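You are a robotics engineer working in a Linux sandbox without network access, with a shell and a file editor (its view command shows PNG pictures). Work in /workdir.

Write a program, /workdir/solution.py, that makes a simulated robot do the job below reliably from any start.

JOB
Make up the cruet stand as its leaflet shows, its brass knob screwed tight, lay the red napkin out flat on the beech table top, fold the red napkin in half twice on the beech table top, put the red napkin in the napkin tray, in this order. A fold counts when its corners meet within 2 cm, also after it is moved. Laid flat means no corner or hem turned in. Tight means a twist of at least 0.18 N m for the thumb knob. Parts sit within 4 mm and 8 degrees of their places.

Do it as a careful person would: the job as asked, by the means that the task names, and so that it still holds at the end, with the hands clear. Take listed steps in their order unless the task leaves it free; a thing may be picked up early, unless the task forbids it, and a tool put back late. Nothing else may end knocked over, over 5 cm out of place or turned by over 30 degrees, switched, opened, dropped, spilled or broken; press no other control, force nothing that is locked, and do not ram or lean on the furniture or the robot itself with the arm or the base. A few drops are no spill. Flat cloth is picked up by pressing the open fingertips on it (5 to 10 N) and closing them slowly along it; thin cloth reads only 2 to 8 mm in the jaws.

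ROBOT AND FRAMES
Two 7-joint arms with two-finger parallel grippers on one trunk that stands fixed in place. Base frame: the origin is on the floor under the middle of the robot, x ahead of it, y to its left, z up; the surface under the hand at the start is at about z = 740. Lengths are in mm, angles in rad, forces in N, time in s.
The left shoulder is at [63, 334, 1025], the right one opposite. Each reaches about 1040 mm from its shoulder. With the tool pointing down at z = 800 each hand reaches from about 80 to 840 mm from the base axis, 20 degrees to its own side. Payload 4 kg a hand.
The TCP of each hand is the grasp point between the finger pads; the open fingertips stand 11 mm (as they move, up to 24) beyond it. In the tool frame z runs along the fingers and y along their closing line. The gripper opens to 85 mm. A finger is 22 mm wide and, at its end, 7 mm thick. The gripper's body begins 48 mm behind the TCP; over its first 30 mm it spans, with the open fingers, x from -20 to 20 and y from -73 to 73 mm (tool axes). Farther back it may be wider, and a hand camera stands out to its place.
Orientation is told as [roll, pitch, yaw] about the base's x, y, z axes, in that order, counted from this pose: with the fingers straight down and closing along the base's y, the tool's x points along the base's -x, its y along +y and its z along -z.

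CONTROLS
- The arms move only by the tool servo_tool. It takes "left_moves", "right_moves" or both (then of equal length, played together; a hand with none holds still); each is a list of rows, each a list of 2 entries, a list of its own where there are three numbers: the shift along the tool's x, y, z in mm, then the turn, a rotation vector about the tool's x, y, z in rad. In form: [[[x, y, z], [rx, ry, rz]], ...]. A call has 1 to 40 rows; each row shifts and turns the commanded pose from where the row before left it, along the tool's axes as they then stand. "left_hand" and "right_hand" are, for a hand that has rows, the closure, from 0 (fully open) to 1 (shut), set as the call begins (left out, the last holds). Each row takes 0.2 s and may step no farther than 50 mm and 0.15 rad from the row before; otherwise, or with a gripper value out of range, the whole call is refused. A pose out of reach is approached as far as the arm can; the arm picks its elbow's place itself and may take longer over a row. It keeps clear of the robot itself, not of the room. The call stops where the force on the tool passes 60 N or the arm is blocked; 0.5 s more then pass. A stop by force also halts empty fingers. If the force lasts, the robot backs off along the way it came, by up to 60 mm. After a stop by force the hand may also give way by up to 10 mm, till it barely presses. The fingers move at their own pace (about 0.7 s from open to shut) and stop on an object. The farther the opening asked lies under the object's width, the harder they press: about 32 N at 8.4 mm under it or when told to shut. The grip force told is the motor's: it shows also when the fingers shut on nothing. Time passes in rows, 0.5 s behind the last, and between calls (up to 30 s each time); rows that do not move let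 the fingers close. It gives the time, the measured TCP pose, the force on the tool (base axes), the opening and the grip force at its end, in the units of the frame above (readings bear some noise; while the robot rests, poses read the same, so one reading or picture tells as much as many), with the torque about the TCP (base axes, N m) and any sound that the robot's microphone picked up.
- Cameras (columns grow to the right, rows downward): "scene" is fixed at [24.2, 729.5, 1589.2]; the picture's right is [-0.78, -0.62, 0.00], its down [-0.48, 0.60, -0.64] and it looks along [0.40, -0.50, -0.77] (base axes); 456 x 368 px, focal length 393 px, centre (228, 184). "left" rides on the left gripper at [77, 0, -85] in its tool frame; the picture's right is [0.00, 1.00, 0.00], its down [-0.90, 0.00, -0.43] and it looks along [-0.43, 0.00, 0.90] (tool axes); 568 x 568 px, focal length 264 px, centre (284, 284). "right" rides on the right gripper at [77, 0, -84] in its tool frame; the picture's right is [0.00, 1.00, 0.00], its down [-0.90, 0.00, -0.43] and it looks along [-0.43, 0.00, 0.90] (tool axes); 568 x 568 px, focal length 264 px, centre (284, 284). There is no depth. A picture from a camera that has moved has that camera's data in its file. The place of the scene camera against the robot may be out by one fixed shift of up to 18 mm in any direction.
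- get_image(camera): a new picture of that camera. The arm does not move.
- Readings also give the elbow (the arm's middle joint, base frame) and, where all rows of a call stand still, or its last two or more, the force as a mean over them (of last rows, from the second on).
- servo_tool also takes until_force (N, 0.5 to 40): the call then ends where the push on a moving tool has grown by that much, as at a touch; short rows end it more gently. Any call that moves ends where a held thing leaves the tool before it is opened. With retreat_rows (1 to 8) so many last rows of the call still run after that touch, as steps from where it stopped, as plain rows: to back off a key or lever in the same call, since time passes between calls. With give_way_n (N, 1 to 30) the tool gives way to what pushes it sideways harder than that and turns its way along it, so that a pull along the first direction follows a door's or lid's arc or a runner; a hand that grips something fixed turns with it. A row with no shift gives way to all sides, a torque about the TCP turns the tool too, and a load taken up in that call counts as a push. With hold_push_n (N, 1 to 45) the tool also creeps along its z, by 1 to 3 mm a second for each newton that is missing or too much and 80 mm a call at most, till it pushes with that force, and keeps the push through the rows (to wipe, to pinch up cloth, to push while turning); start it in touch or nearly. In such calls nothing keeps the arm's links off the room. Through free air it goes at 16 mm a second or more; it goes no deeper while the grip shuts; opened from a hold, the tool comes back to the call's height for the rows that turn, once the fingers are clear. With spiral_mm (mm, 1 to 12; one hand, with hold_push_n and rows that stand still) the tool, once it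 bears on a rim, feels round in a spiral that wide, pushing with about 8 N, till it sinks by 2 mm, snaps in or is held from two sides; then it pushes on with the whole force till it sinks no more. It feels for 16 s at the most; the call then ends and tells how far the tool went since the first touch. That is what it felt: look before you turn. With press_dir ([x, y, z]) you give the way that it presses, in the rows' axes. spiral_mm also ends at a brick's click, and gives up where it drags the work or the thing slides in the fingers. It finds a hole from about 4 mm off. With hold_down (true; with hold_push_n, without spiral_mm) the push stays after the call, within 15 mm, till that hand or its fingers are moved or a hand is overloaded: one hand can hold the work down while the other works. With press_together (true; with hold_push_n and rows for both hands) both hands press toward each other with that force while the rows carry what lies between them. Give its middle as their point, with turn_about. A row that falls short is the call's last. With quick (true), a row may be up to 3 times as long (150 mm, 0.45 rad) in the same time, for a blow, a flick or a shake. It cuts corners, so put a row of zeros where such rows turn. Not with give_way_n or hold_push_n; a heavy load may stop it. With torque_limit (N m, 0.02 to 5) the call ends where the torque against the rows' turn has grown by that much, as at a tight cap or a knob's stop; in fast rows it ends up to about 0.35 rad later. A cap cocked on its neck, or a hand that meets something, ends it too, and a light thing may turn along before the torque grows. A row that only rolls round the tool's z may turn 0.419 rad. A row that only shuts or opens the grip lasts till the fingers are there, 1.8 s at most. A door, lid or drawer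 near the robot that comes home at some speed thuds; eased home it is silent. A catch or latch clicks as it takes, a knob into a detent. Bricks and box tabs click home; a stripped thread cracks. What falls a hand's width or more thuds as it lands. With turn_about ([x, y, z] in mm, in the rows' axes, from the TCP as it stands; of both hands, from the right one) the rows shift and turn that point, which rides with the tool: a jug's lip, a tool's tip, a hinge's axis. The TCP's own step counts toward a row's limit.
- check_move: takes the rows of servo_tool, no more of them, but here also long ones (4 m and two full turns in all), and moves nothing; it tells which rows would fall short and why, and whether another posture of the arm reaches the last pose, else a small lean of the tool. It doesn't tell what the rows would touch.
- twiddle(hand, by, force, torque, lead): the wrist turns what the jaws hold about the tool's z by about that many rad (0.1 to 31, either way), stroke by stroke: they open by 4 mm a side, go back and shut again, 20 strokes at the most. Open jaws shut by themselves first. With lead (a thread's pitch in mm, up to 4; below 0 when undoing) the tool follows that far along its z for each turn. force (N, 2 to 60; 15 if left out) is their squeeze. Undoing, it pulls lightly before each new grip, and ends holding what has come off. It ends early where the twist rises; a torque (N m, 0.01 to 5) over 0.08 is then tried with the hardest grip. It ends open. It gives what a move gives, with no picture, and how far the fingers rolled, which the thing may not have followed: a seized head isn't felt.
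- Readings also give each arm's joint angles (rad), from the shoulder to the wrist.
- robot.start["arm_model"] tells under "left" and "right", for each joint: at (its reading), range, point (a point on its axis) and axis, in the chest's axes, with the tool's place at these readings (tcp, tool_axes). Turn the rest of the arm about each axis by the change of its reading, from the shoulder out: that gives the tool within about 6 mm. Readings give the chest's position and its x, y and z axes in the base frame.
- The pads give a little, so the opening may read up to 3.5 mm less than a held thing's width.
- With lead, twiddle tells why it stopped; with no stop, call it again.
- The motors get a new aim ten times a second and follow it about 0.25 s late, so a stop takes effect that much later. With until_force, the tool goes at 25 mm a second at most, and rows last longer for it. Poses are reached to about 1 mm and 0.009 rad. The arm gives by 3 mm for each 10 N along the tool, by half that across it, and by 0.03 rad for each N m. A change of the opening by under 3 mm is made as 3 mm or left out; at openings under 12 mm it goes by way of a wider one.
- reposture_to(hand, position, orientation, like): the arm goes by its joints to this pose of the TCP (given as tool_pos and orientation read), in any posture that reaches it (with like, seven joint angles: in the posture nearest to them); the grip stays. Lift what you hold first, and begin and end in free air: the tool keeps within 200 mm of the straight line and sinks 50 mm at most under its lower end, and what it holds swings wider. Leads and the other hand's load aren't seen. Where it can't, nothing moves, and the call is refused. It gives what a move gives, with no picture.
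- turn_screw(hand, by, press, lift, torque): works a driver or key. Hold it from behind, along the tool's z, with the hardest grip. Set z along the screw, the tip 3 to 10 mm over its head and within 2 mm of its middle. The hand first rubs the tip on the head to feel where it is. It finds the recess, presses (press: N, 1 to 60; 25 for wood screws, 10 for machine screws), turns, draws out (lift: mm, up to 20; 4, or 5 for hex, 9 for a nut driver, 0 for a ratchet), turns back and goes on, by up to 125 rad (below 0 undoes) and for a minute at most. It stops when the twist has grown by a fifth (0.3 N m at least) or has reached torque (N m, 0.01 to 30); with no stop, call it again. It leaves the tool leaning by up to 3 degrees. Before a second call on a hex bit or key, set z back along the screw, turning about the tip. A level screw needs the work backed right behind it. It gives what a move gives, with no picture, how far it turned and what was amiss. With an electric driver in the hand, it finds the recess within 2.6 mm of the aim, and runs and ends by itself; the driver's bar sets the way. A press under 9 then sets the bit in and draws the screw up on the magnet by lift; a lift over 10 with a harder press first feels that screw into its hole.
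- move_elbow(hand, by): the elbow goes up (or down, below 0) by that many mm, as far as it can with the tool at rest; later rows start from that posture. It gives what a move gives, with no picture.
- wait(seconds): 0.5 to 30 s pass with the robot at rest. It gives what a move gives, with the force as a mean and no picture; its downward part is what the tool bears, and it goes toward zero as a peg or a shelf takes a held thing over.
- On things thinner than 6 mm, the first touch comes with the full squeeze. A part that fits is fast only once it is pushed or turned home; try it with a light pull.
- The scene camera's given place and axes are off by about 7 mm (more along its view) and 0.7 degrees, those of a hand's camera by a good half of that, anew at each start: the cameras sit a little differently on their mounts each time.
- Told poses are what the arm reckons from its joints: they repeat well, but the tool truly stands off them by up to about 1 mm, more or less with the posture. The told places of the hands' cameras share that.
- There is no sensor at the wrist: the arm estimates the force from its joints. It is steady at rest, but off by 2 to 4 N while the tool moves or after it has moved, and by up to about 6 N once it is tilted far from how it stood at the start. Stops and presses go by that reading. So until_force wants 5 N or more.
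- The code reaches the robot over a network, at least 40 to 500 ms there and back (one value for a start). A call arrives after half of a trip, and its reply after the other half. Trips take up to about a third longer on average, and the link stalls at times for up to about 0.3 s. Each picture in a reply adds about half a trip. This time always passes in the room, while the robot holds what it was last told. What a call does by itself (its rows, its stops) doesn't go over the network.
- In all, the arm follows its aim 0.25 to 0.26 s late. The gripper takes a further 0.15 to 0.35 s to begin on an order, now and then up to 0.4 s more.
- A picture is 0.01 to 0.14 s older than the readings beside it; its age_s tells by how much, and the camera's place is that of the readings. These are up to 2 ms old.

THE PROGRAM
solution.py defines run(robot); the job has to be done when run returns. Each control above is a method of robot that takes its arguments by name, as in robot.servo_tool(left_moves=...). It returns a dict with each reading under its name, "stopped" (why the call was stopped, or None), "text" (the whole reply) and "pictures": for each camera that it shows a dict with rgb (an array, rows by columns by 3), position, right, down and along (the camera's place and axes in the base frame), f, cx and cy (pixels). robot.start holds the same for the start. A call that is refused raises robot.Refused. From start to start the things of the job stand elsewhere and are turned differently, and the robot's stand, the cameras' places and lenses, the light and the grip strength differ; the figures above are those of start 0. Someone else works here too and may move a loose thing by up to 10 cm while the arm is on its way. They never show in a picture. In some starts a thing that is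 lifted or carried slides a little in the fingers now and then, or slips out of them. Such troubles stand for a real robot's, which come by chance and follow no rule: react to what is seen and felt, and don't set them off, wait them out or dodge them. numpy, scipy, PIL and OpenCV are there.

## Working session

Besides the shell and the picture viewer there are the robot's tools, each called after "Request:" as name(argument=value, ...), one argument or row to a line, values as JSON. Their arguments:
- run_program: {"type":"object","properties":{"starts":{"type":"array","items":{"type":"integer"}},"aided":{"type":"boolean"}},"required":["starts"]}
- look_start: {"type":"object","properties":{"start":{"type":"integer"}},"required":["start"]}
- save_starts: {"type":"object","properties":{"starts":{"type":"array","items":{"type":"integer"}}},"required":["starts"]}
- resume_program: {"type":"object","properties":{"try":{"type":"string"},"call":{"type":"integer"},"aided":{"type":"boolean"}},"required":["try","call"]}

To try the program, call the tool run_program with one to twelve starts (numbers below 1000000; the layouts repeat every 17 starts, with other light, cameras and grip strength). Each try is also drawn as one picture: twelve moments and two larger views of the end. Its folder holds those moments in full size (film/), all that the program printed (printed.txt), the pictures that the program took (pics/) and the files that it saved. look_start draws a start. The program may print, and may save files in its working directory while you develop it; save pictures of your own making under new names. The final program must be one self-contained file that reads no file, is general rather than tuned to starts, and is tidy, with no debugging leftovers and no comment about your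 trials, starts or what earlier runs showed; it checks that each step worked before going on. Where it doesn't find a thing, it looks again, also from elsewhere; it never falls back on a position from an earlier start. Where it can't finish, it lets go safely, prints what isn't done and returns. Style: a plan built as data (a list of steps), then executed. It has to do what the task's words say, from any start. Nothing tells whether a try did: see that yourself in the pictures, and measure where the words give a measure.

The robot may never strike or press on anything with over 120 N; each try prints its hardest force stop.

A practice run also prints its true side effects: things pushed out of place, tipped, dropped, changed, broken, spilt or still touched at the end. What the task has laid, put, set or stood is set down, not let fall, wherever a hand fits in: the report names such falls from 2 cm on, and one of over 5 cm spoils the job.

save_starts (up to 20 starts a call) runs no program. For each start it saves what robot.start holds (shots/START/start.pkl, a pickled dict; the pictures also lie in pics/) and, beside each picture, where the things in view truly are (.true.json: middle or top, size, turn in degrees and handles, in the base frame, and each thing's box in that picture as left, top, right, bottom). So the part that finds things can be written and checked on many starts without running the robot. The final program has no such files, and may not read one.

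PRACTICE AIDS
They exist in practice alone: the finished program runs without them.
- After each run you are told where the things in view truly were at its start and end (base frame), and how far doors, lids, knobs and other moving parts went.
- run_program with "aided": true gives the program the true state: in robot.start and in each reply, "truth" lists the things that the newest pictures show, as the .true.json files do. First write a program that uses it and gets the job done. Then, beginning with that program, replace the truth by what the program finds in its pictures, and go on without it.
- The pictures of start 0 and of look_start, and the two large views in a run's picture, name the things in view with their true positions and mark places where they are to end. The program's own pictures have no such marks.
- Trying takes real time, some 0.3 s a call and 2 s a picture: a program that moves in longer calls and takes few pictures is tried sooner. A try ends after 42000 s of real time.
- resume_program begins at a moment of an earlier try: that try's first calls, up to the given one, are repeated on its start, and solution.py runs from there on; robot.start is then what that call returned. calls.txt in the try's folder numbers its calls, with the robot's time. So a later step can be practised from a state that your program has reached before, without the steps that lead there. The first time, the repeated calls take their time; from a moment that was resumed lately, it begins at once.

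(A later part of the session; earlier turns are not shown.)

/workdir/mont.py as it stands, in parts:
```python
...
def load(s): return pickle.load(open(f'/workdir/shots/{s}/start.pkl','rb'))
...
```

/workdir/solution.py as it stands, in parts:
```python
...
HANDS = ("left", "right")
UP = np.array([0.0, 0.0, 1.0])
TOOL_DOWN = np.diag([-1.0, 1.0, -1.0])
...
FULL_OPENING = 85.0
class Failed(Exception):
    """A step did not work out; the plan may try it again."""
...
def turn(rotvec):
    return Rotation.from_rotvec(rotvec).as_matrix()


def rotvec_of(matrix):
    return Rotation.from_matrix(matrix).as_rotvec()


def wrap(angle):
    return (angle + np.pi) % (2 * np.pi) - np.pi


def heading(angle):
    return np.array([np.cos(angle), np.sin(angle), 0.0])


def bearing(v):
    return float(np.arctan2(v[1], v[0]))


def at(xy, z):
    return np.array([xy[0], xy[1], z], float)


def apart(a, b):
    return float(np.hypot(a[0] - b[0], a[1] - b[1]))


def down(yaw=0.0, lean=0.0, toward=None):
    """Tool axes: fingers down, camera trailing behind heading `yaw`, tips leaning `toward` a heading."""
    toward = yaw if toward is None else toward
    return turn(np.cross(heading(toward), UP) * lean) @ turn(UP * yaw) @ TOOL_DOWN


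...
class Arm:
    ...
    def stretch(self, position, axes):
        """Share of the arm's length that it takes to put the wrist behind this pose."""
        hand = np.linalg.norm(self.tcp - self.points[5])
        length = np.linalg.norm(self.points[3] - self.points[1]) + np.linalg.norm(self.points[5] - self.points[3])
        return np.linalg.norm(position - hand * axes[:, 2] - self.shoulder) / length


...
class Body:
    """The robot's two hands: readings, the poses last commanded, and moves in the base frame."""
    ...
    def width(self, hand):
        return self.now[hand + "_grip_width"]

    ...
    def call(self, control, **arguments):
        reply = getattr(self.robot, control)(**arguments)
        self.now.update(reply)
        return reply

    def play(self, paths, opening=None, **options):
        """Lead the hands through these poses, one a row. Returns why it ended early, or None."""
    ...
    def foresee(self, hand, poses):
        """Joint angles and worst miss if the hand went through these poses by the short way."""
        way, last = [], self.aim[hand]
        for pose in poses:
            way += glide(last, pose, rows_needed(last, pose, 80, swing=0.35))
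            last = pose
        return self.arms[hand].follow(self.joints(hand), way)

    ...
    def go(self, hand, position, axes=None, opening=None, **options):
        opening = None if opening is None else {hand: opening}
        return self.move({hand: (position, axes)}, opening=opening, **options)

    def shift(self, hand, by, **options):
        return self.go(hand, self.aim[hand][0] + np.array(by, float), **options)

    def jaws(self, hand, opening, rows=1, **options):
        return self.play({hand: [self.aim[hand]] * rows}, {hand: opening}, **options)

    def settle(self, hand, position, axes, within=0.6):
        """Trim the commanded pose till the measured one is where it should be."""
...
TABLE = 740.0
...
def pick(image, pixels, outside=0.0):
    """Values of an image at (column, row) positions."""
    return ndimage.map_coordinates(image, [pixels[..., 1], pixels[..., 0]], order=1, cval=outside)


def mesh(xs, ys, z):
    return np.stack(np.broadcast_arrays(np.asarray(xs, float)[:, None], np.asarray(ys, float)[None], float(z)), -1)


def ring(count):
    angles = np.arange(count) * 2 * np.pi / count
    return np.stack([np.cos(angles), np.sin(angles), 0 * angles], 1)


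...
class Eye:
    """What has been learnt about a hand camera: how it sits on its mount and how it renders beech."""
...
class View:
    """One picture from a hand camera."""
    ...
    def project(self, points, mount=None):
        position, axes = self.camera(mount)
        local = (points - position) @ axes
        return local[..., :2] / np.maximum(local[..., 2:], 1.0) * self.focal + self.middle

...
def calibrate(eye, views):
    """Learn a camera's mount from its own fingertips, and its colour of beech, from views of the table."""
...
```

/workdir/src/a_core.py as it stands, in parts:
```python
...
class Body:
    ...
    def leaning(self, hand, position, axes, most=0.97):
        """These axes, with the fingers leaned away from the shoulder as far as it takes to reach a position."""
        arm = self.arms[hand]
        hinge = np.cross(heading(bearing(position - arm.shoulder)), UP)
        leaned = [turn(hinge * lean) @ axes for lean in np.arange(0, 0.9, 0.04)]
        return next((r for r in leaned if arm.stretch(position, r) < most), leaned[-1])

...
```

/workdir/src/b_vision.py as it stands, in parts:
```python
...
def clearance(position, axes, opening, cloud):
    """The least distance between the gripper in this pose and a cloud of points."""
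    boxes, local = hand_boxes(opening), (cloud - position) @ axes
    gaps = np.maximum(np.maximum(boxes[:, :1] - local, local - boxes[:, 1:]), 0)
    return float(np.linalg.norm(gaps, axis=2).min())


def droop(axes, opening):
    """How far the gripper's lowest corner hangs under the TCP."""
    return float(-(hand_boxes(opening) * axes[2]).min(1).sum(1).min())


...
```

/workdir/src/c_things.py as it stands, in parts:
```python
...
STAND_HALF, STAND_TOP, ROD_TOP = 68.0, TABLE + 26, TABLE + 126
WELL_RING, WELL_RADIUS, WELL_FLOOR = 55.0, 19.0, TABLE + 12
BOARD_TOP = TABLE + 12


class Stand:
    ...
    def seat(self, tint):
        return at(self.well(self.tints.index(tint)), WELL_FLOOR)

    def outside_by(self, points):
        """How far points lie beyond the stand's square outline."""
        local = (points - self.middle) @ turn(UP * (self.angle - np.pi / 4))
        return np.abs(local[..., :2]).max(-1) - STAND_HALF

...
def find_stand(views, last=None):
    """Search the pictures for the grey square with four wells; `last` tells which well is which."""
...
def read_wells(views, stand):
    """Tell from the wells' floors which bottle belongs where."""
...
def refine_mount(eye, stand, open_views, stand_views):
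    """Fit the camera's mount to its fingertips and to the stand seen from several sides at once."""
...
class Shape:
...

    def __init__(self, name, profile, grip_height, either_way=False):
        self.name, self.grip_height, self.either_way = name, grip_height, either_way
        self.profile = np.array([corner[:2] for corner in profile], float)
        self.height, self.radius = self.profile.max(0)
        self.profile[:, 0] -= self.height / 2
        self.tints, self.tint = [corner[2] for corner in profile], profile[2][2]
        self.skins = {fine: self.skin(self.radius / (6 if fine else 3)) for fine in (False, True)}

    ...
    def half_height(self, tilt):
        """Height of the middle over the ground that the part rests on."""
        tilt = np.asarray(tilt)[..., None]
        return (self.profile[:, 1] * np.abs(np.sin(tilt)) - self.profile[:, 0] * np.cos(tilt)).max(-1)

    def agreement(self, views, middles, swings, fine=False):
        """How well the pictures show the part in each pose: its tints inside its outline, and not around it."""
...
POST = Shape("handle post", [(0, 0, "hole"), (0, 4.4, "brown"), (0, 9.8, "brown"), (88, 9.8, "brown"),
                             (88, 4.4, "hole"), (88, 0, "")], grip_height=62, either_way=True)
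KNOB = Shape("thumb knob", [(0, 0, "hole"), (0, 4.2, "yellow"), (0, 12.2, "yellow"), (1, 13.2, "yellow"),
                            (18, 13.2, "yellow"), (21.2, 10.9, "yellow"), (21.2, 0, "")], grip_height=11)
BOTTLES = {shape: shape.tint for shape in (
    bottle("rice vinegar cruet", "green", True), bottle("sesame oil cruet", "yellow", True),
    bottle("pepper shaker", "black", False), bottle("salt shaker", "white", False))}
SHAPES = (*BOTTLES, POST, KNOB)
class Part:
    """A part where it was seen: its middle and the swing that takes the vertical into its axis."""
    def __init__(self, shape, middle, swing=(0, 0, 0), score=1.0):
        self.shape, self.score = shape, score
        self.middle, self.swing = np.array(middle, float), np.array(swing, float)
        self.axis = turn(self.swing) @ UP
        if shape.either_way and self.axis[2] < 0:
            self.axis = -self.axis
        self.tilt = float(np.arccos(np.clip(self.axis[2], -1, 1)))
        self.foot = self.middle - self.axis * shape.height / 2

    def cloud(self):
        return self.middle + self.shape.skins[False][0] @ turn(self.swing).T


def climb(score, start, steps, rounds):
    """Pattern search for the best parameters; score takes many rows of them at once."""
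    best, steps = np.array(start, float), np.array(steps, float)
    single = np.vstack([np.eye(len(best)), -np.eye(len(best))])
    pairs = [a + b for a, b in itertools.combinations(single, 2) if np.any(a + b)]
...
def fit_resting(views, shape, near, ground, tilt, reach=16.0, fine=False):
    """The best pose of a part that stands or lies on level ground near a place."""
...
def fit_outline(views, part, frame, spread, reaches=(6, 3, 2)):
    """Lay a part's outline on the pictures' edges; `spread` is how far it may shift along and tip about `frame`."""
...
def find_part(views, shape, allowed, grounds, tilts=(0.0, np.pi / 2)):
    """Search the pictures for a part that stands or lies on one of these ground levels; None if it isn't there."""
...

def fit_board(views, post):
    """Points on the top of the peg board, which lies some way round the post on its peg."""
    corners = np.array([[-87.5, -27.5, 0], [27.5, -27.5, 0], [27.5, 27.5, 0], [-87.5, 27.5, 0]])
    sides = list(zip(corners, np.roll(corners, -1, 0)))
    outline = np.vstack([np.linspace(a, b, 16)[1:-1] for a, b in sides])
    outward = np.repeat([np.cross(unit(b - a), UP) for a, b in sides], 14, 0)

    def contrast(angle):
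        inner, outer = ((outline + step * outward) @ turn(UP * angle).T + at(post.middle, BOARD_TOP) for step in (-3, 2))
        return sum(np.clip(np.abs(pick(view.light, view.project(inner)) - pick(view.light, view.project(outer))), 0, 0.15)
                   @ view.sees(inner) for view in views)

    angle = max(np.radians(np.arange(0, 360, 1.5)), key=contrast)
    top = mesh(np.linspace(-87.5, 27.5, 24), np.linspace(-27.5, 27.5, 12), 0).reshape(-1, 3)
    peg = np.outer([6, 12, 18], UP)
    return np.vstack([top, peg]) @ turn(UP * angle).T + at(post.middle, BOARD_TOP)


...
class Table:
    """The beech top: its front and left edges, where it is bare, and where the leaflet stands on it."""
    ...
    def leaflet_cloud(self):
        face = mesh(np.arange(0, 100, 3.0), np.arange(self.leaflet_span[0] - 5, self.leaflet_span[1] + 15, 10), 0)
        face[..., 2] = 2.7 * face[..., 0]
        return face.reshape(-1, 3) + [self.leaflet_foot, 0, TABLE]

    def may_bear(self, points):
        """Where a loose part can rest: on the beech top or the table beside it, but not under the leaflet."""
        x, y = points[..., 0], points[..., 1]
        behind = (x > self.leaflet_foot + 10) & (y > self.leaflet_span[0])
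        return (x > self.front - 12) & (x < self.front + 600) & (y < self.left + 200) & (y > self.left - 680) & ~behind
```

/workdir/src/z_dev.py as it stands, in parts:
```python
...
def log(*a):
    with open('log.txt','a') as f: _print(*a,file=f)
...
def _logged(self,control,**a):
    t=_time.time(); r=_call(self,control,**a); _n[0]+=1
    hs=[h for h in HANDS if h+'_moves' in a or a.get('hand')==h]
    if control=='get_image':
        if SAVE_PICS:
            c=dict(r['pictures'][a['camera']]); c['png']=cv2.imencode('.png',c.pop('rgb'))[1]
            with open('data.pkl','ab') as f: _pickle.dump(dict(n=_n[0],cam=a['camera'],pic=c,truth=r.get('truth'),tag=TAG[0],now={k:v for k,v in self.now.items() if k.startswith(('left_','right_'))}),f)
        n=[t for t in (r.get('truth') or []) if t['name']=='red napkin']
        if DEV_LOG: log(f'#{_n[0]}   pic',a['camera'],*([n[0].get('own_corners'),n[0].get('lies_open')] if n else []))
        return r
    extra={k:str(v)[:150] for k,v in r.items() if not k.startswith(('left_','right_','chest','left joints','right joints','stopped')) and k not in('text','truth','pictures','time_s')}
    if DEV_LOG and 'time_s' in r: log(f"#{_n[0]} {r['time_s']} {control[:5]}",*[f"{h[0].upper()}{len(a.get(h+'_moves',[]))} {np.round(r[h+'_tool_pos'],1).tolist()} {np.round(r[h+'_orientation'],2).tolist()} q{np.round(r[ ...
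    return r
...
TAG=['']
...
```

```bash
cd /workdir && python3 - <<'E'
p='src/c_things.py'; s=open(p).read()
s=s.replace('''def fit_board(''','''def bore_darkness(views, part):
    """How much darker the middle of a part's foot looks than the face around it."""
    def light(view, radius):
        return pick(view.light, view.project(part.foot + radius * ring(12) @ turn(part.swing).T))

    return np.median([np.percentile(light(view, 8.5), 20) - light(view, 1.5).mean() for view in views])


def study_part(views, rough):
    """From close views: whether a part stands, stands on its head or lies, and just where."""
    shape, ground = rough.shape, rough.middle[2] - rough.shape.half_height(rough.tilt)
    standing, lying, inverted = (fit_resting(views, shape, rough.middle, ground, tilt, shape.radius / 2, fine=True)
                                 for tilt in (0.0, np.pi / 2, np.pi))
    if shape is KNOB and bore_darkness(views, inverted) > 0.5:
        return inverted
    if shape in BOTTLES and inverted.score > max(standing.score, lying.score):
        return inverted
    afloat = fit_outline(views, standing, np.eye(3), [4, 4, 6, FIXED, FIXED])
    grounded = abs(afloat.middle[2] - standing.middle[2]) < 2.6
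    if shape is KNOB and not grounded or shape is not KNOB and lying.score > standing.score:
        return fit_outline(views, lying, np.eye(3), [4, 4, 4, FIXED, FIXED])
    return fit_outline(views, standing, np.eye(3), [4, 4, FIXED, FIXED, FIXED]) if grounded else afloat


def fit_board(''')
s=s.replace('''BOARD_TOP = TABLE + 12
''','''BOARD_TOP = TABLE + 12
FIXED = 1e-4
''')
s=s.replace('''        self.foot = self.middle - self.axis * shape.height / 2

''','''        self.foot = self.middle - self.axis * shape.height / 2

    def moved(self, shift, axes):
        """The same part, turned about the origin and then shifted."""
        return Part(self.shape, shift + axes @ self.middle, rotvec_of(axes @ turn(self.swing)), self.score)

    def shows_in(self, views):
        return float(self.shape.agreement(views, self.middle[None], self.swing[None], fine=True)[0])

''')
s=s.replace('''        if shape.either_way and self.axis[2] < 0:
            self.axis = -self.axis
''','')
s=s.replace("def __init__(self, name, profile, grip_height, either_way=False):\n        self.name, self.grip_height, self.either_way = name, grip_height, either_way","def __init__(self, name, profile, grip_height):\n        self.name, self.grip_height = name, grip_height")
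s=s.replace(", grip_height=62, either_way=True)",", grip_height=62)")
open(p,'w').write(s)
E
cat > src/d_place.py <<'E'


# ---------------------------------------------------------------- the workplace

CLEAR = ROD_TOP + 24
PARKED = {"left": np.array([400.0, 420.0, 1080.0]), "right": np.array([400.0, -420.0, 1080.0])}


class Workplace:
    """The robot at the table: looking, and crossing the table above all that stands on it."""

    def __init__(self, robot):
        self.body = Body(robot)
        self.eyes = {hand: Eye() for hand in HANDS}
        self.table = None

    def look(self, hand):
        picture = self.body.call("get_image", camera=hand)["pictures"][hand]
        return View(picture, self.eyes[hand], self.body.pose(hand), self.body.width(hand))

    def travel(self, hand, position, axes, level=CLEAR + 14, opening=None):
        """Rise to a level and cross to above a position; the hand turns only well back from the leaflet."""
        body = self.body
        here, start_axes = body.aim[hand]
        start, end = at(here, max(here[2], level)), at(position, max(position[2], level))

        def kept_back(point):
            limit = self.table.leaflet_foot - 40 + 0.37 * (point[2] - 900) if self.table else np.inf
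            return np.r_[min(point[0], limit), point[1:]] if point[2] < 1040 else point

        for point, wanted, crossing in ((start, start_axes, False), (kept_back(start), start_axes, False),
                                        (kept_back(end), axes, True), (end, axes, False)):
            if crossing or np.linalg.norm(point - body.aim[hand][0]) > 1:
                body.go(hand, point, body.leaning(hand, point, wanted, 0.985), unwind=crossing,
                        opening=opening if crossing else None, then=[(position, axes)])

    def view_from(self, hand, position, axes):
        self.travel(hand, position, axes, opening=FULL_OPENING)
        return self.look(hand)

    def lower(self, hand, position, axes, force=10):
        """Go down to a pose, feeling for things in the way."""
        for _ in range(3):
            before = self.body.pose(hand)[0]
            if not self.body.go(hand, position, axes, step=20, until_force=force):
                return
            if np.linalg.norm(self.body.pose(hand)[0] - before) < 6:
                break
        raise Failed(f"something is in the way of the {hand} hand")

    def park(self, hand):
        self.travel(hand, PARKED[hand], TOOL_DOWN)
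E
cat > src/e_cruet.py <<'E'


# ---------------------------------------------------------------- making up the cruet stand

PAD = 12.0
YAWS = np.radians(np.arange(0, 360, 7.5))
TIP_LEAN = np.radians(62)
THREAD_LEAD, KNOB_TORQUE = 1.5, 0.3


class Cruet:
    """The left hand's work on the cruet stand."""

    hand = "left"

    def __init__(self, place):
        self.place, self.body = place, place.body
        self.stand, self.board, self.held = None, np.zeros((0, 3)), None
        self.loose, self.fitted, self.surveys = {}, [], 0

    # ---- looking

    def survey(self):
        """Look over the left half of the table from four sides, each time from a little elsewhere."""
        place, eye = self.place, self.place.eyes[self.hand]
        aside = 45 * heading(2.4 * self.surveys) * min(self.surveys, 1)
        self.surveys += 1
        place.park("right")
        views = [place.view_from(self.hand, aside + [x, y, 1090], down(0, lean))
                 for x, y, lean in ((420, 470, 0), (420, 110, 0), (610, 110, 0.2), (610, 470, 0.2))]
        if self.stand is None:
            calibrate(eye, views)
            stand = find_stand(views)
            place.table = Table(views, stand)
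            close = [place.view_from(self.hand, at(stand.middle - [30, 0, 0], 930), TOOL_DOWN)]
            self.stand = refine_mount(eye, read_wells(close, find_stand(close)), views, close)
        else:
            self.stand = find_stand(views, self.stand)
        self.loose = {}
        for shape in SHAPES:
            part = None if shape in self.fitted else self.search(views, shape)
            if part:
                self.loose[shape] = part
        if POST in self.loose and self.loose[POST].foot[2] > BOARD_TOP - 4:
            self.board = fit_board(views, self.loose[POST])

    def search(self, views, shape, near=None):
        """Find a loose part on the table, else on the stand."""
        def allowed(points, ground):
            fine = self.place.table.may_bear(points) & ((self.stand.outside_by(points) < 4) == on_stand)
            if near is not None:
                fine &= np.linalg.norm((points - near)[..., :2], axis=-1) < 140
            for other in [part for part in self.loose.values() if part.shape is not shape] + self.fitted_parts():
                for share in (-0.3, 0, 0.3):
                    along = other.middle + other.axis * share * other.shape.height
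                    fine &= np.linalg.norm((points - along)[..., :2], axis=-1) > other.shape.radius + 6
            return fine

        for on_stand, grounds in ((False, [TABLE, BOARD_TOP] if shape is POST else [TABLE]),
                                  (True, [STAND_TOP, WELL_FLOOR])):
            part = find_part(views, shape, allowed, grounds)
            if part or near is not None and self.stand.outside_by(near) > 30:
                return part
        return None

    def views_around(self, point, height):
        """Three pictures of a place: from either side, and last from over it."""
        return [self.place.view_from(self.hand, at(point + offset, height), TOOL_DOWN)
                for offset in ([10, -75, 0], [10, 75, 0], [0, 0, 0])]

    def examine(self, shape):
        """Find a loose part and take a close look at it."""
        for _ in range(4):
            if shape not in self.loose:
                self.survey()
            rough = self.loose.pop(shape, None)
            if rough is None:
                continue
            views = self.views_around(rough.middle, CLEAR + 14)
            found = self.search(views, shape, near=rough.middle)
            if found and apart(found.middle, rough.middle) < 30:
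                part = study_part(views, found)
                if min(part.shows_in([view]) for view in views) > 0.1:
                    self.loose[shape] = part
                    return part
            if found:
                self.loose[shape] = found
        raise Failed(f"the {shape.name} was not found")

    def home(self, shape):
        """A part as it sits when it is fitted."""
        if shape in BOTTLES:
            return Part(shape, self.stand.seat(shape.tint) + UP * shape.height / 2)
        return Part(shape, self.stand.middle + UP * (shape.height / 2 + (POST.height if shape is KNOB else 0)))

    def fitted_parts(self):
        return [self.home(shape) for shape in self.fitted]

    def look_at_stand(self):
        views = self.views_around(self.stand.middle - [25, 0, 0], 950)
        try:
            self.stand = find_stand(views, self.stand)
        except Failed:
            self.survey()
            views = self.views_around(self.stand.middle - [25, 0, 0], 950)
            self.stand = find_stand(views, self.stand)
        return views

    def offset_from_home(self, views, shape):
        """How far a part is from its place, or None if it isn't about there."""
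        home = self.home(shape)
        part = fit_outline(views, home, np.eye(3), [2, 2, 6, FIXED, FIXED])
        return part.middle - home.middle if part.shows_in(views) > 0.15 else None

    def is_home(self, views, shape):
        offset = self.offset_from_home(views, shape)
        return offset is not None and np.linalg.norm(offset) < 4

    # ---- choosing poses

    def obstacles(self, without):
        parts = [part for part in (*self.loose.values(), *self.fitted_parts()) if part.shape is not without]
        return np.vstack([self.stand.cloud(), self.board, self.place.table.leaflet_cloud()]
                         + [part.cloud() for part in parts])

    def rate(self, poses, opening, cloud):
        """How good these poses are for the hand, by room around it, reach and wrist; below 0 is no good."""
        arm, worth = self.body.arms[self.hand], []
        for position, axes in poses:
            near = cloud[np.linalg.norm(cloud - position, axis=1) < 330]
            room = clearance(position, axes, opening, near) if len(near) else np.inf
            if room < 1.5 or arm.stretch(position, axes) > 0.99:
                return -1.0
            joints, miss = self.body.foresee(self.hand, [(position, axes)])
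            worth.append(20 + min(room, 12) - 30 * max(abs(wrap(joints[6])) - 2.6, 0) - min(miss, 30))
        return min(worth)

    def grip_pose(self, part, axes):
        """The pose that has a part's gripping place between the pads, with the fingers off the ground."""
        shape = part.shape
        height = shape.grip_height if part.tilt < 2 else shape.height - shape.grip_height
        position = part.foot + part.axis * height - PAD * axes[:, 2]
        ground = max(part.middle[2] - shape.half_height(part.tilt), TABLE)
        return at(position, max(position[2], ground + 2.5 + droop(axes, 2 * shape.radius))), axes

    def grip_from_above(self, part, leans=(0.0,)):
        outward = bearing(part.middle - self.body.arms[self.hand].shoulder)
        lying = 0.5 < part.tilt < 2.6
        yaws = bearing(part.axis) + np.add.outer([0, np.pi], [-0.2, 0, 0.2]).ravel() if lying else YAWS
        cloud, opening = self.obstacles(part.shape), 2 * part.shape.radius + 18
        for lean in leans:
            options = [self.grip_pose(part, down(yaw, lean, outward)) for yaw in yaws]
            rated = [(self.rate([pose], opening, cloud) + np.cos(yaw) - 40 * abs(pose[1][2, 1]) * (not lying)
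                      - 10 * abs(pose[1][:, 1] @ part.axis) * lying, pose) for yaw, pose in zip(yaws, options)]
            worth, pose = max(rated, key=lambda option: option[0])
            if worth > 5:
                return pose
        return None

    def tipping(self, part):
        """The grip and the turn that bring a part a quarter turn nearer to standing; None if there is no room."""
        outward = bearing(part.middle - self.body.arms[self.hand].shoulder)
        ways = [bearing(-part.axis)] if part.tilt < 2.6 else outward + np.radians([0, -25, 25])
        cloud = self.obstacles(part.shape)
        for way in ways:
            grip = self.grip_pose(part, down(way + np.pi, TIP_LEAN, way))
            swing = turn(np.cross(UP, heading(way)) * np.pi / 2)
            after = (grip[0] + UP * (part.shape.grip_height - part.shape.radius + 6), swing @ grip[1])
            if abs(wrap(way - outward)) < 0.9 and self.rate([grip, after], 2 * part.shape.radius + 18, cloud) > 26:
                return grip, swing
        return None

    def free_spot(self, shape):
        """A place on the table with much room around it, at an easy reach."""
        table, cloud = self.place.table, self.obstacles(shape)
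        spots = mesh(np.arange(table.front + 110, table.leaflet_foot - 100, 20),
                     np.arange(table.left - 500, table.left - 60, 20), TABLE).reshape(-1, 3)
        room = np.linalg.norm(spots[:, None, :2] - cloud[None, ::3, :2], axis=2).min(1)
        reach = np.linalg.norm((spots - self.body.arms[self.hand].shoulder)[:, :2], axis=1)
        return spots[np.argmax(np.minimum(room, 150) - np.maximum(np.abs(reach - 550) - 60, 0))]

    # ---- handling

    def in_hand(self):
        position, axes = self.body.pose(self.hand)
        return self.held.moved(position, axes)

    def hold(self, part):
        position, axes = self.body.pose(self.hand)
        self.held = part.moved(-axes.T @ position, axes.T)

    def check_width(self, shape):
        if not -8 < self.body.width(self.hand) - 2 * shape.radius < 5:
            raise Failed(f"the {shape.name} is not between the fingers")

    def pick_up(self, part, grip):
        body, place, hand, shape = self.body, self.place, self.hand, part.shape
        position, axes = grip
        place.travel(hand, position, axes, CLEAR + droop(axes, 0), opening=2 * shape.radius + 18)
        place.lower(hand, position, axes)
        body.settle(hand, position, axes)
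        views = [place.look(hand)]
        seen = fit_outline(views, part, np.eye(3), [3, 3, FIXED, FIXED, FIXED])
        if seen.shows_in(views) < 0.15 or apart(seen.middle, part.middle) > 6:
            raise Failed(f"the {shape.name} is no longer where it was")
        body.settle(hand, position + seen.middle - part.middle, axes)
        body.jaws(hand, 0)
        self.check_width(shape)
        del self.loose[shape]
        self.hold(seen)
        self.held = self.held.moved([0, -self.held.middle[1], 0], np.eye(3))
        body.shift(hand, 25 * UP, step=10)
        self.check_width(shape)

    def carry(self, position, axes):
        """Bring the held part over a position, above all else on the table."""
        level = CLEAR + max(np.linalg.norm(self.held.cloud(), axis=1).max(), droop(axes, 0))
        self.place.travel(self.hand, position, axes, level)
        self.check_width(self.held.shape)

    def release(self):
        self.body.jaws(self.hand, 2 * self.held.shape.radius + 14)
        self.held = None
        position, axes = self.body.aim[self.hand]
        above = at(position, max(position[2] + 15, CLEAR + droop(axes, 0)))
        self.body.go(self.hand, above, self.body.leaning(self.hand, above, axes, 0.99), step=25)

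    def touch_down(self, lowest, highest, force=6):
        """Lower the hand till the part bears, which it can between two heights of the TCP; gives the height."""
        for _ in range(5):
            touched = self.body.go(self.hand, at(self.body.aim[self.hand][0], lowest), until_force=force)
            if not touched or self.body.pose(self.hand)[0][2] < highest:
                break
        return self.body.pose(self.hand)[0][2]

    def set_down(self, spot, axes):
        """Put the held part on the table at a spot, with the hand in these axes."""
        part = self.held.moved(np.zeros(3), axes)
        position = at(spot, TABLE + part.shape.half_height(part.tilt)) - part.middle
        self.place.lower(self.hand, position + 14 * UP, axes)
        self.touch_down(position[2] - 10, position[2] + 8)
        self.loose[part.shape] = self.in_hand()
        self.release()

    def put_aside(self):
        """Take the held part to a free spot, turned so that it can be tipped up from there."""
        spot, part, axes = self.free_spot(self.held.shape), self.in_hand(), self.body.aim[self.hand][1]
        if 0.5 < part.tilt < 2.6:
            outward = bearing(spot - self.body.arms[self.hand].shoulder)
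            axes = turn(UP * (outward - bearing(-part.axis))) @ axes
        self.carry(at(spot - axes @ self.held.middle, CLEAR), axes)
        self.set_down(spot, axes)

    def fetch(self, shape):
        """Get a part upright into the hand, first standing it up or bringing it in reach if need be."""
        for _ in range(7):
            part = self.examine(shape)
            grip = self.grip_from_above(part) if part.tilt < 0.1 else None
            if grip:
                return self.pick_up(part, grip)
            tip = self.tipping(part) if part.tilt > 0.5 else None
            if tip:
                grip, swing = tip
                self.pick_up(part, grip)
                self.body.shift(self.hand, 35 * UP, step=15)
                self.body.go(self.hand, self.body.aim[self.hand][0], swing @ grip[1], swing=0.1)
                self.set_down(part.middle, swing @ grip[1])
                continue
            grip = self.grip_from_above(part, leans=(0.0, 0.25, 0.5))
            if grip is None:
                raise Failed(f"there is no room for the fingers around the {shape.name}")
            self.pick_up(part, grip)
            self.put_aside()
        raise Failed(f"the {shape.name} would not stand upright")

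    def pose_over(self, foot, axes):
        """The TCP position that puts the held part's foot at a point."""
        return foot - axes @ self.held.foot

    def present(self, shape, entry):
        """Bring the held part's foot just over the place where it goes in, at the height `entry`."""
        cloud, home = self.obstacles(shape), self.home(shape)
        inward = bearing(self.stand.middle - home.middle) if shape in BOTTLES else 0.0

        def worth(yaw):
            poses = [(self.pose_over(at(home.foot, z), down(yaw)), down(yaw)) for z in (home.foot[2], entry + 10)]
            rating = self.rate(poses, 2 * shape.radius + 14, cloud[cloud[:, 2] > STAND_TOP])
            return rating + 4 * np.cos(yaw - inward) if rating > 0 else -9

        yaw = max(YAWS, key=worth)
        if worth(yaw) < 0:
            raise Failed(f"the hand has no way to the place of the {shape.name}")
        axes = down(yaw)
        self.carry(self.pose_over(home.foot, axes), axes)
        view = self.place.look(self.hand)
        self.stand = find_stand([view], self.stand)
        if apart(self.home(shape).middle, home.middle) > 8:
            return self.present(shape, entry)
        seen = fit_outline([view], self.in_hand(), view.tool[1], [0.1, FIXED, 5, FIXED, FIXED], (10, 5, 3, 2))
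        if seen.score < 0.3:
            raise Failed(f"the {shape.name} has turned in the fingers")
        self.hold(seen)
        position = self.pose_over(at(self.home(shape).foot, entry + 6), axes)
        self.place.lower(self.hand, position, axes)
        self.body.settle(self.hand, position, axes)
        return position[2] - 6

    def insert(self, shape, entry):
        """Lower the held part into its place, feeling for the opening if it meets the rim."""
        rim = self.present(shape, entry)
        seated = rim - entry + self.home(shape).foot[2]
        height = self.touch_down(seated - 8, rim + 4)
        if height > rim - 6:
            self.body.play({self.hand: [self.body.aim[self.hand]] * 2}, hold_push_n=8, spiral_mm=5)
        if height > seated + 2:
            height = self.touch_down(seated - 8, seated + 4, force=9)
        if height > seated + 5:
            raise Failed(f"the {shape.name} does not go home")

    # ---- steps

    def fit(self, shape):
        """Put the post over the rod, or a bottle into the well of its colour."""
        if shape not in self.loose and self.is_home(self.look_at_stand(), shape):
            return self.fitted.append(shape)
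        self.fetch(shape)
        self.insert(shape, STAND_TOP if shape in BOTTLES else ROD_TOP)
        self.release()
        if not self.is_home(self.look_at_stand(), shape):
            raise Failed(f"the {shape.name} does not sit in its place")
        self.fitted.append(shape)

    def knob_height(self):
        """How far the knob stands over its seat, or None if it isn't on the rod."""
        views, home = self.look_at_stand(), self.home(KNOB)
        rough = max((home.moved(UP * rise, np.eye(3)) for rise in range(0, 15, 2)), key=lambda p: p.shows_in(views))
        part = fit_outline(views, rough, np.eye(3), [2, 2, 4, FIXED, FIXED], (4, 3, 2))
        on_rod = part.shows_in(views) > 0.3 and apart(part.middle, home.middle) < 4
        return part.middle[2] - home.middle[2] if on_rod else None

    def twist_knob(self, by):
        """Turn the knob on; tells whether it came tight."""
        reply = self.body.call("twiddle", hand=self.hand, by=by, lead=THREAD_LEAD, torque=KNOB_TORQUE)
        self.body.aim[self.hand] = self.body.pose(self.hand)
        return "torque asked for" in (reply["stopped"] or "")

    def start_knob(self):
        if KNOB not in self.loose and self.knob_height() is not None:
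            return
        self.fetch(KNOB)
        rim = self.present(KNOB, ROD_TOP)
        if self.touch_down(rim - 8, rim + 4, force=5) < rim - 6:
            raise Failed("the knob missed the rod")
        self.twist_knob(9)
        self.release()
        if self.knob_height() is None:
            raise Failed("the knob did not take the thread")

    def tighten_knob(self):
        rise = self.knob_height()
        if rise is None:
            self.start_knob()
            rise = self.knob_height() or 0.0
        position = self.home(KNOB).middle + UP * (rise + PAD + 1)
        self.place.travel(self.hand, position, TOOL_DOWN, ROD_TOP + 55, opening=44)
        self.place.lower(self.hand, position, TOOL_DOWN)
        self.body.settle(self.hand, position, TOOL_DOWN)
        tight = any(self.twist_knob(31) for _ in range(5))
        self.body.shift(self.hand, 45 * UP, step=20)
        rise = self.knob_height()
        if not tight or rise is None or rise > 3.5:
            raise Failed("the knob is not screwed down tight")
        self.fitted = [shape for shape in self.fitted if shape is not KNOB] + [KNOB]

    def let_go(self):
        """Set down what the hand still holds and draw it clear; what is known of the parts no longer counts."""
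        if self.held is not None and self.body.width(self.hand) > 8:
            self.put_aside()
        self.held, self.loose = None, {}
        position, axes = self.body.aim[self.hand]
        if position[2] < CLEAR and self.body.now[self.hand + "_grip_force"] > 3:
            self.body.jaws(self.hand, min(self.body.width(self.hand) + 16, FULL_OPENING))
        self.place.travel(self.hand, position, axes, CLEAR + 40)
E
cat > exp/c4.py <<'E'
KN={}
def T(b):
    for t in b.now.get('truth') or []:
        if 'centre' in t: KN[t['name']]=t
def cmp(tag,part):
    t=KN.get(part.shape.name)
    log('   ',tag,part.shape.name,np.round(part.middle,1),'tilt',round(np.degrees(part.tilt)),'axis',np.round(part.axis,2),'score',round(part.score,2),*(['err',np.round(part.middle-t['centre'],1),'true tilt',t['tilt']] if t else []))
def wrapm(cls,name,after):
    f=getattr(cls,name)
    def g(self,*a,**k):
        r=f(self,*a,**k); after(self,r,*a); return r
    setattr(cls,name,g)
wrapm(Workplace,'look',lambda s,r,*a:T(s.body))
wrapm(Cruet,'examine',lambda s,r,*a:cmp('EXAM',r))
def _pres(s,r,shape,entry):
    TAG[0]='aimed:'+shape.name; s.place.look('left'); TAG[0]=''
    st=KN['cruet stand']; y=np.radians(st['yaw']); c=np.array(st['centre']); t=np.array(KN[shape.name]['centre'])
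    goal=min([c+54.5*heading(y+np.pi/4+i*np.pi/2) for i in range(4)]+[c],key=lambda g:apart(g,t)); R=s.body.pose('left')[1]
    log('    AIM',shape.name,'miss(tool)',np.round(R.T@at(t-goal,0),1)[:2],'hand err',np.round(R.T@(s.in_hand().middle-t),1),'stand err',np.round(R.T@at(s.stand.middle-c,0),1)[:2],'score',round(s.held.score,2))
wrapm(Cruet,'present',_pres)
wrapm(Cruet,'offset_from_home',lambda s,r,v,sh:log('    HOME',sh.name,None if r is None else np.round(r,1),round(s.home(sh).shows_in(v),2)))
wrapm(Cruet,'knob_height',lambda s,r:log('    KNOBH',r,KN.get('thumb knob')))
wrapm(Cruet,'survey',lambda s,r:[cmp('SURV',p) for p in s.loose.values()])
def attempt(c,name,f,*a,tries=5):
    for i in range(tries):
        log('== STEP',name)
        try: f(*a); return True
        except Failed as e:
            log('!! FAILED',name,e); print('retry',name,':',e)
            try: c.let_go()
            except Failed as e: log('!! LETGO FAILED',e); print('letgo',e)
    print('GAVE UP',name); return False
def cruet_steps(c):
    return [('survey',c.survey),('post',c.fit,POST),('knob',c.start_knob),('tighten',c.tighten_knob)]+[(s.name,c.fit,s) for s in BOTTLES]
def run(robot):
    w=Workplace(robot); c=Cruet(w)
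    for st in cruet_steps(c):
        if not attempt(c,*st): return
    print('done')
E
cat > mk.sh <<'E'
#!/bin/bash
cd /workdir; cat src/[a-y]_*.py src/z_dev.py "$@" > solution.py; python3 -m py_compile solution.py
E
./mk.sh exp/c4.py; python3 -m pyflakes solution.py 2>/dev/null | head; python3 -c "
import pickle;print(pickle.load(open('/workdir/shots/0/start.pkl','rb'))['arm_model']['left']['range'])"
```

```text
[[-3.05433, 3.05433], [-2.19911, 2.19911], [-3.05433, 3.05433], [0.03491, 2.53073], [-3.05433, 3.05433], [-2.04204, 2.04204], [-3.05433, 3.05433]]
```

Request:
run_program(
  starts=[3,10],
  aided=true,
)

```text
start 3: the program ran to its end; ended at 684 s after 308 calls; force stops 0; side effects: none; picture: runs/019_start3/film.png
truly, at the start (base frame, mm): cruet stand middle [580.0, 233.0, 803.0], turned 65.0 degrees; handle post middle [446.0, 401.0, 796.0], turned -91.0 degrees; salt shaker middle [618.0, 411.0, 778.0], turned 162.0 degrees; pepper shaker middle [351.0, 205.0, 778.0], turned 147.0 degrees; sesame oil cruet middle [357.0, 575.0, 784.0], turned 18.0 degrees; rice vinegar cruet middle [540.0, 532.0, 784.0], turned 27.0 degrees; thumb knob middle [414.0, 284.0, 751.0], turned 123.0 degrees; red napkin middle [733.0, -199.0, 770.0], its own corners [[739.0, -69.0, 759.0], [627.0, -219.0, 756.0], [747.0, -331.0, 757.0], [835.0, -175.0, 757.0]], 32% lying open; beech table top top [598.0, 100.0, 740.0], turned -90.0 degrees; napkin tray top [408.0, -220.0, 745.0], turned -90.0 degrees; peg board middle [416.0, 402.0, 755.0], turned -91.0 degrees; napkin tray middle [408.0, -220.0, 754.0], turned -90.0 degrees; leaflet middle [807.0, 312.0, 873.0], turned -86.0 degrees
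truly, at the end (base frame, mm): cruet stand middle [580.0, 233.0, 803.0], turned 65.0 degrees; handle post middle [580.0, 234.0, 810.0], turned -83.0 degrees; salt shaker middle [618.0, 411.0, 778.0], turned 162.0 degrees; pepper shaker middle [633.0, 252.0, 790.0], turned -18.0 degrees; sesame oil cruet middle [528.0, 214.0, 796.0], turned 3.0 degrees; rice vinegar cruet middle [561.0, 286.0, 796.0], turned -41.0 degrees; thumb knob middle [580.0, 233.0, 865.0], turned 108.0 degrees; red napkin middle [733.0, -199.0, 770.0], its own corners [[739.0, -69.0, 759.0], [627.0, -219.0, 756.0], [747.0, -331.0, 757.0], [835.0, -175.0, 757.0]], 32% lying open; beech table top top [598.0, 100.0, 740.0], turned -90.0 degrees; napkin tray top [408.0, -220.0, 745.0], turned -90.0 degrees; napkin tray middle [408.0, -220.0, 754.0], turned -90.0 degrees; splash collar middle [373.0, -515.0, 753.0], turned -90.0 degrees; enamel pot middle [548.0, -635.0, 781.0], turned -90.0 degrees; pot ring middle [363.0, -680.0, 747.0], turned -90.0 degrees; peg board middle [416.0, 402.0, 755.0], turned -91.0 degrees
retry pepper shaker : the pepper shaker does not sit in its place
retry pepper shaker : the left hand cannot reach [229. -48. 904.]
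retry pepper shaker : the left hand cannot reach [238.  12. 904.]
retry pepper shaker : the left hand cannot reach [239. -25. 904.]
retry pepper shaker : the left hand cannot reach [233. -49. 904.]
GAVE UP pepper shaker

start 10: the program ran to its end; ended at 1501 s after 903 calls; force stops 0; side effects: none; picture: runs/019_start10/film.png
truly, at the start (base frame, mm): cruet stand middle [633.0, 317.0, 803.0], turned -4.0 degrees; handle post middle [464.0, 329.0, 796.0], turned -92.0 degrees; salt shaker middle [339.0, 191.0, 778.0], turned -53.0 degrees; pepper shaker middle [556.0, 151.0, 778.0], turned -170.0 degrees; sesame oil cruet middle [529.0, 69.0, 784.0], turned -12.0 degrees; rice vinegar cruet middle [448.0, 1.0, 784.0], turned 9.0 degrees; thumb knob middle [353.0, 390.0, 751.0], turned -68.0 degrees; red napkin middle [722.0, -320.0, 770.0], its own corners [[682.0, -197.0, 759.0], [629.0, -377.0, 756.0], [782.0, -439.0, 757.0], [809.0, -262.0, 757.0]], 32% lying open; beech table top top [648.0, -50.0, 740.0], turned -90.0 degrees; napkin tray top [458.0, -370.0, 745.0], turned -90.0 degrees; napkin tray middle [458.0, -370.0, 754.0], turned -90.0 degrees; peg board middle [434.0, 330.0, 755.0], turned -92.0 degrees; linen basket middle [721.0, -321.0, 758.0], turned -100.0 degrees; leaflet middle [869.0, 173.0, 873.0], turned -87.0 degrees
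truly, at the end (base frame, mm): cruet stand middle [633.0, 317.0, 803.0], turned -4.0 degrees; handle post middle [632.0, 317.0, 810.0], turned -83.0 degrees; salt shaker middle [339.0, 191.0, 778.0], turned -53.0 degrees; pepper shaker middle [556.0, 151.0, 778.0], turned -170.0 degrees; sesame oil cruet middle [529.0, 69.0, 784.0], turned -12.0 degrees; rice vinegar cruet middle [448.0, 1.0, 784.0], turned 9.0 degrees; thumb knob middle [548.0, -36.0, 751.0], turned -68.0 degrees; red napkin middle [722.0, -320.0, 770.0], its own corners [[682.0, -197.0, 759.0], [629.0, -377.0, 756.0], [782.0, -439.0, 757.0], [809.0, -262.0, 757.0]], 32% lying open; beech table top top [648.0, -50.0, 740.0], turned -90.0 degrees; napkin tray top [458.0, -370.0, 745.0], turned -90.0 degrees; napkin tray middle [458.0, -370.0, 754.0], turned -90.0 degrees; linen basket middle [721.0, -321.0, 758.0], turned -100.0 degrees; leaflet middle [869.0, 173.0, 873.0], turned -87.0 degrees; splash collar middle [423.0, -665.0, 753.0], turned -90.0 degrees; peg board middle [434.0, 330.0, 755.0], turned -92.0 degrees
retry knob : the thumb knob would not stand upright
retry knob : the thumb knob would not stand upright
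retry knob : the thumb knob would not stand upright
retry knob : the thumb knob would not stand upright
retry knob : the thumb knob would not stand upright
GAVE UP knob
```

```bash
cd /workdir; grep -v '^#' runs/019_start3/log.txt | cut -c1-190 | head -60; echo; grep -v '^#' runs/019_start10/log.txt | cut -c1-190 | sed -n 8,22p
```

```text
== STEP survey
    SURV rice vinegar cruet [537.4 532.7 784. ] tilt 0 axis [0. 0. 1.] score 0.73 err [-2.6  0.7  0. ] true tilt 0
    SURV sesame oil cruet [355.2 576.3 784. ] tilt 0 axis [0. 0. 1.] score 0.38 err [-1.8  1.3  0. ] true tilt 0
    SURV pepper shaker [348.2 204.8 778.2] tilt 0 axis [0. 0. 1.] score 0.61 err [-2.8 -0.2  0.2] true tilt 0
    SURV salt shaker [615.  411.1 778.2] tilt 0 axis [0. 0. 1.] score 0.85 err [-3.   0.1  0.2] true tilt 0
    SURV handle post [443.7 400.6 796. ] tilt 0 axis [0. 0. 1.] score 0.7 err [-2.3 -0.4  0. ] true tilt 0
    SURV thumb knob [411.6 284.  750.6] tilt 0 axis [0. 0. 1.] score 0.88 err [-2.4 -0.  -0.4] true tilt 0
== STEP post
    EXAM handle post [446.  400.5 796. ] tilt 0 axis [ 0. -0.  1.] score 0.79 err [-0.  -0.5  0. ] true tilt 0
    AIM handle post miss(tool) [3.2 0.2] hand err [-1.2 -0.1  0.2] stand err [ 2.  -0.2] score 0.57
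    HOME handle post [0.2 0.4 1.9] 0.47
== STEP knob
    EXAM thumb knob [412.8 283.5 750.6] tilt 0 axis [-0.  0.  1.] score 0.97 err [-1.2 -0.5 -0.4] true tilt 0
    AIM thumb knob miss(tool) [ 1.  -0.3] hand err [-0.  -0.3  0.4] stand err [ 1.4 -0.4] score 0.86
    KNOBH 5.6991404202836975 {'name': 'thumb knob', 'centre': [580.0, 233.0, 871.0], 'size': [28.0, 28.0, 22.0], 'yaw': -37.0, 'tilt': 0, 'foot_top_z': [860.0, 882.0]}
== STEP tighten
    KNOBH 5.747079065625712 {'name': 'thumb knob', 'centre': [580.0, 233.0, 871.0], 'size': [28.0, 28.0, 22.0], 'yaw': -37.0, 'tilt': 0, 'foot_top_z': [860.0, 882.0]}
    KNOBH 0.36395016142773784 {'name': 'thumb knob', 'centre': [580.0, 233.0, 865.0], 'size': [28.0, 28.0, 22.0], 'yaw': 108.0, 'tilt': 0, 'foot_top_z': [854.0, 876.0]}
== STEP rice vinegar cruet
    EXAM rice vinegar cruet [539.8 532.  784. ] tilt 0 axis [0. 0. 1.] score 0.71 err [-0.2 -0.   0. ] true tilt 0
    AIM rice vinegar cruet miss(tool) [1.8 0.3] hand err [-0.1 -0.1 -1.3] stand err [ 1.6 -0.4] score 0.56
    HOME rice vinegar cruet [0.5 1.5 1.1] 0.51
== STEP sesame oil cruet
    EXAM sesame oil cruet [357.  574.6 784. ] tilt 0 axis [-0. -0.  1.] score 0.67 err [ 0.  -0.4  0. ] true tilt 0
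    AIM sesame oil cruet miss(tool) [-0.6 -1.3] hand err [ 2.8  0.3 -3.9] stand err [ 1.8 -0.6] score 0.74
    HOME sesame oil cruet [ 0.8 -1.   1.1] 0.49
== STEP pepper shaker
    EXAM pepper shaker [350.4 204.7 778.2] tilt 0 axis [0. 0. 1.] score 0.73 err [-0.6 -0.3  0.2] true tilt 0
    AIM pepper shaker miss(tool) [1.8 0.4] hand err [ 0.5 -0.5 -1.5] stand err [1.7 0. ] score 0.37
    HOME pepper shaker None 0.11
!! FAILED pepper shaker the pepper shaker does not sit in its place
== STEP pepper shaker
    HOME pepper shaker None 0.1
    SURV pepper shaker [219.   27.1 778.2] tilt 0 axis [0. 0. 1.] score 0.41 err [-414.  -224.9  -11.8] true tilt 0
    SURV salt shaker [614.5 411.1 778.2] tilt 0 axis [0. 0. 1.] score 0.84 err [-3.5  0.1  0.2] true tilt 0
!! FAILED pepper shaker the left hand cannot reach [229. -48. 904.]
== STEP pepper shaker
    HOME pepper shaker None 0.08
    SURV pepper shaker [226.5 -26.5 778.2] tilt 0 axis [0. 0. 1.] score 0.39 err [-406.5 -278.5  -11.8] true tilt 0
    SURV salt shaker [615.  411.1 778.2] tilt 0 axis [0. 0. 1.] score 0.83 err [-3.   0.1  0.2] true tilt 0
    SURV pepper shaker [228.   87.3 757.8] tilt 90 axis [0.02 1.   0.  ] score 0.47 err [-405.  -164.7  -32.2] true tilt 0
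    SURV salt shaker [615.  410.6 778.2] tilt 0 axis [0. 0. 1.] score 0.83 err [-3.  -0.4  0.2] true tilt 0
!! FAILED pepper shaker the left hand cannot reach [238.  12. 904.]
== STEP pepper shaker
    HOME pepper shaker None 0.07
    SURV salt shaker [615.  411.1 778.2] tilt 0 axis [0. 0. 1.] score 0.84 err [-3.   0.1  0.2] true tilt 0
    SURV pepper shaker [228.8  50.  757.8] tilt 90 axis [0.02 1.   0.  ] score 0.65 err [-404.2 -202.   -32.2] true tilt 0
    SURV salt shaker [615.  411.1 778.2] tilt 0 axis [0. 0. 1.] score 0.84 err [-3.   0.1  0.2] true tilt 0
!! FAILED pepper shaker the left hand cannot reach [239. -25. 904.]
== STEP pepper shaker
    HOME pepper shaker None 0.07
    SURV pepper shaker [223.   26.1 778.2] tilt 0 axis [0. 0. 1.] score 0.44 err [-410.  -225.9  -11.8] true tilt 0
    SURV salt shaker [615.  410.6 778.2] tilt 0 axis [0. 0. 1.] score 0.83 err [-3.  -0.4  0.2] true tilt 0
!! FAILED pepper shaker the left hand cannot reach [233. -49. 904.]

== STEP post
    EXAM handle post [463.7 328.9 796. ] tilt 0 axis [0. 0. 1.] score 0.77 err [-0.3 -0.1  0. ] true tilt 0
    AIM handle post miss(tool) [ 1.9 -0.5] hand err [-0.8 -0.2  0.8] stand err [ 1.2 -0.3] score 0.56
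    HOME handle post [-0.4 -0.1  1.5] 0.33
== STEP knob
    EXAM thumb knob [353.  389.8 750.6] tilt 180 axis [ 0.  0. -1.] score 0.89 err [ 0.  -0.2 -0.4] true tilt 180
    EXAM thumb knob [549.4 -34.6 750.6] tilt 180 axis [ 0.  0. -1.] score 0.9 err [ 0.4  0.4 -0.4] true tilt 180
    EXAM thumb knob [549.6 -36.2 750.6] tilt 180 axis [ 0.  0. -1.] score 0.89 err [ 0.6 -0.2 -0.4] true tilt 180
    EXAM thumb knob [548.5 -34.9 750.6] tilt 180 axis [ 0.  0. -1.] score 0.9 err [ 0.5  0.1 -0.4] true tilt 180
    EXAM thumb knob [550.1 -36.5 750.6] tilt 180 axis [ 0.  0. -1.] score 0.89 err [ 0.1 -0.5 -0.4] true tilt 180
    EXAM thumb knob [549.2 -35.1 750.6] tilt 180 axis [ 0.  0. -1.] score 0.89 err [ 0.2 -0.1 -0.4] true tilt 180
    EXAM thumb knob [549.2 -36.1 750.6] tilt 180 axis [ 0.  0. -1.] score 0.89 err [ 0.2 -0.1 -0.4] true tilt 180
!! FAILED knob the thumb knob would not stand upright
== STEP knob
    KNOBH None {'name': 'thumb knob', 'centre': [548.0, -35.0, 751.0], 'size': [28.0, 28.0, 22.0], 'yaw': -69.0, 'tilt': 180, 'foot_top_z': [740.0, 762.0]}
```

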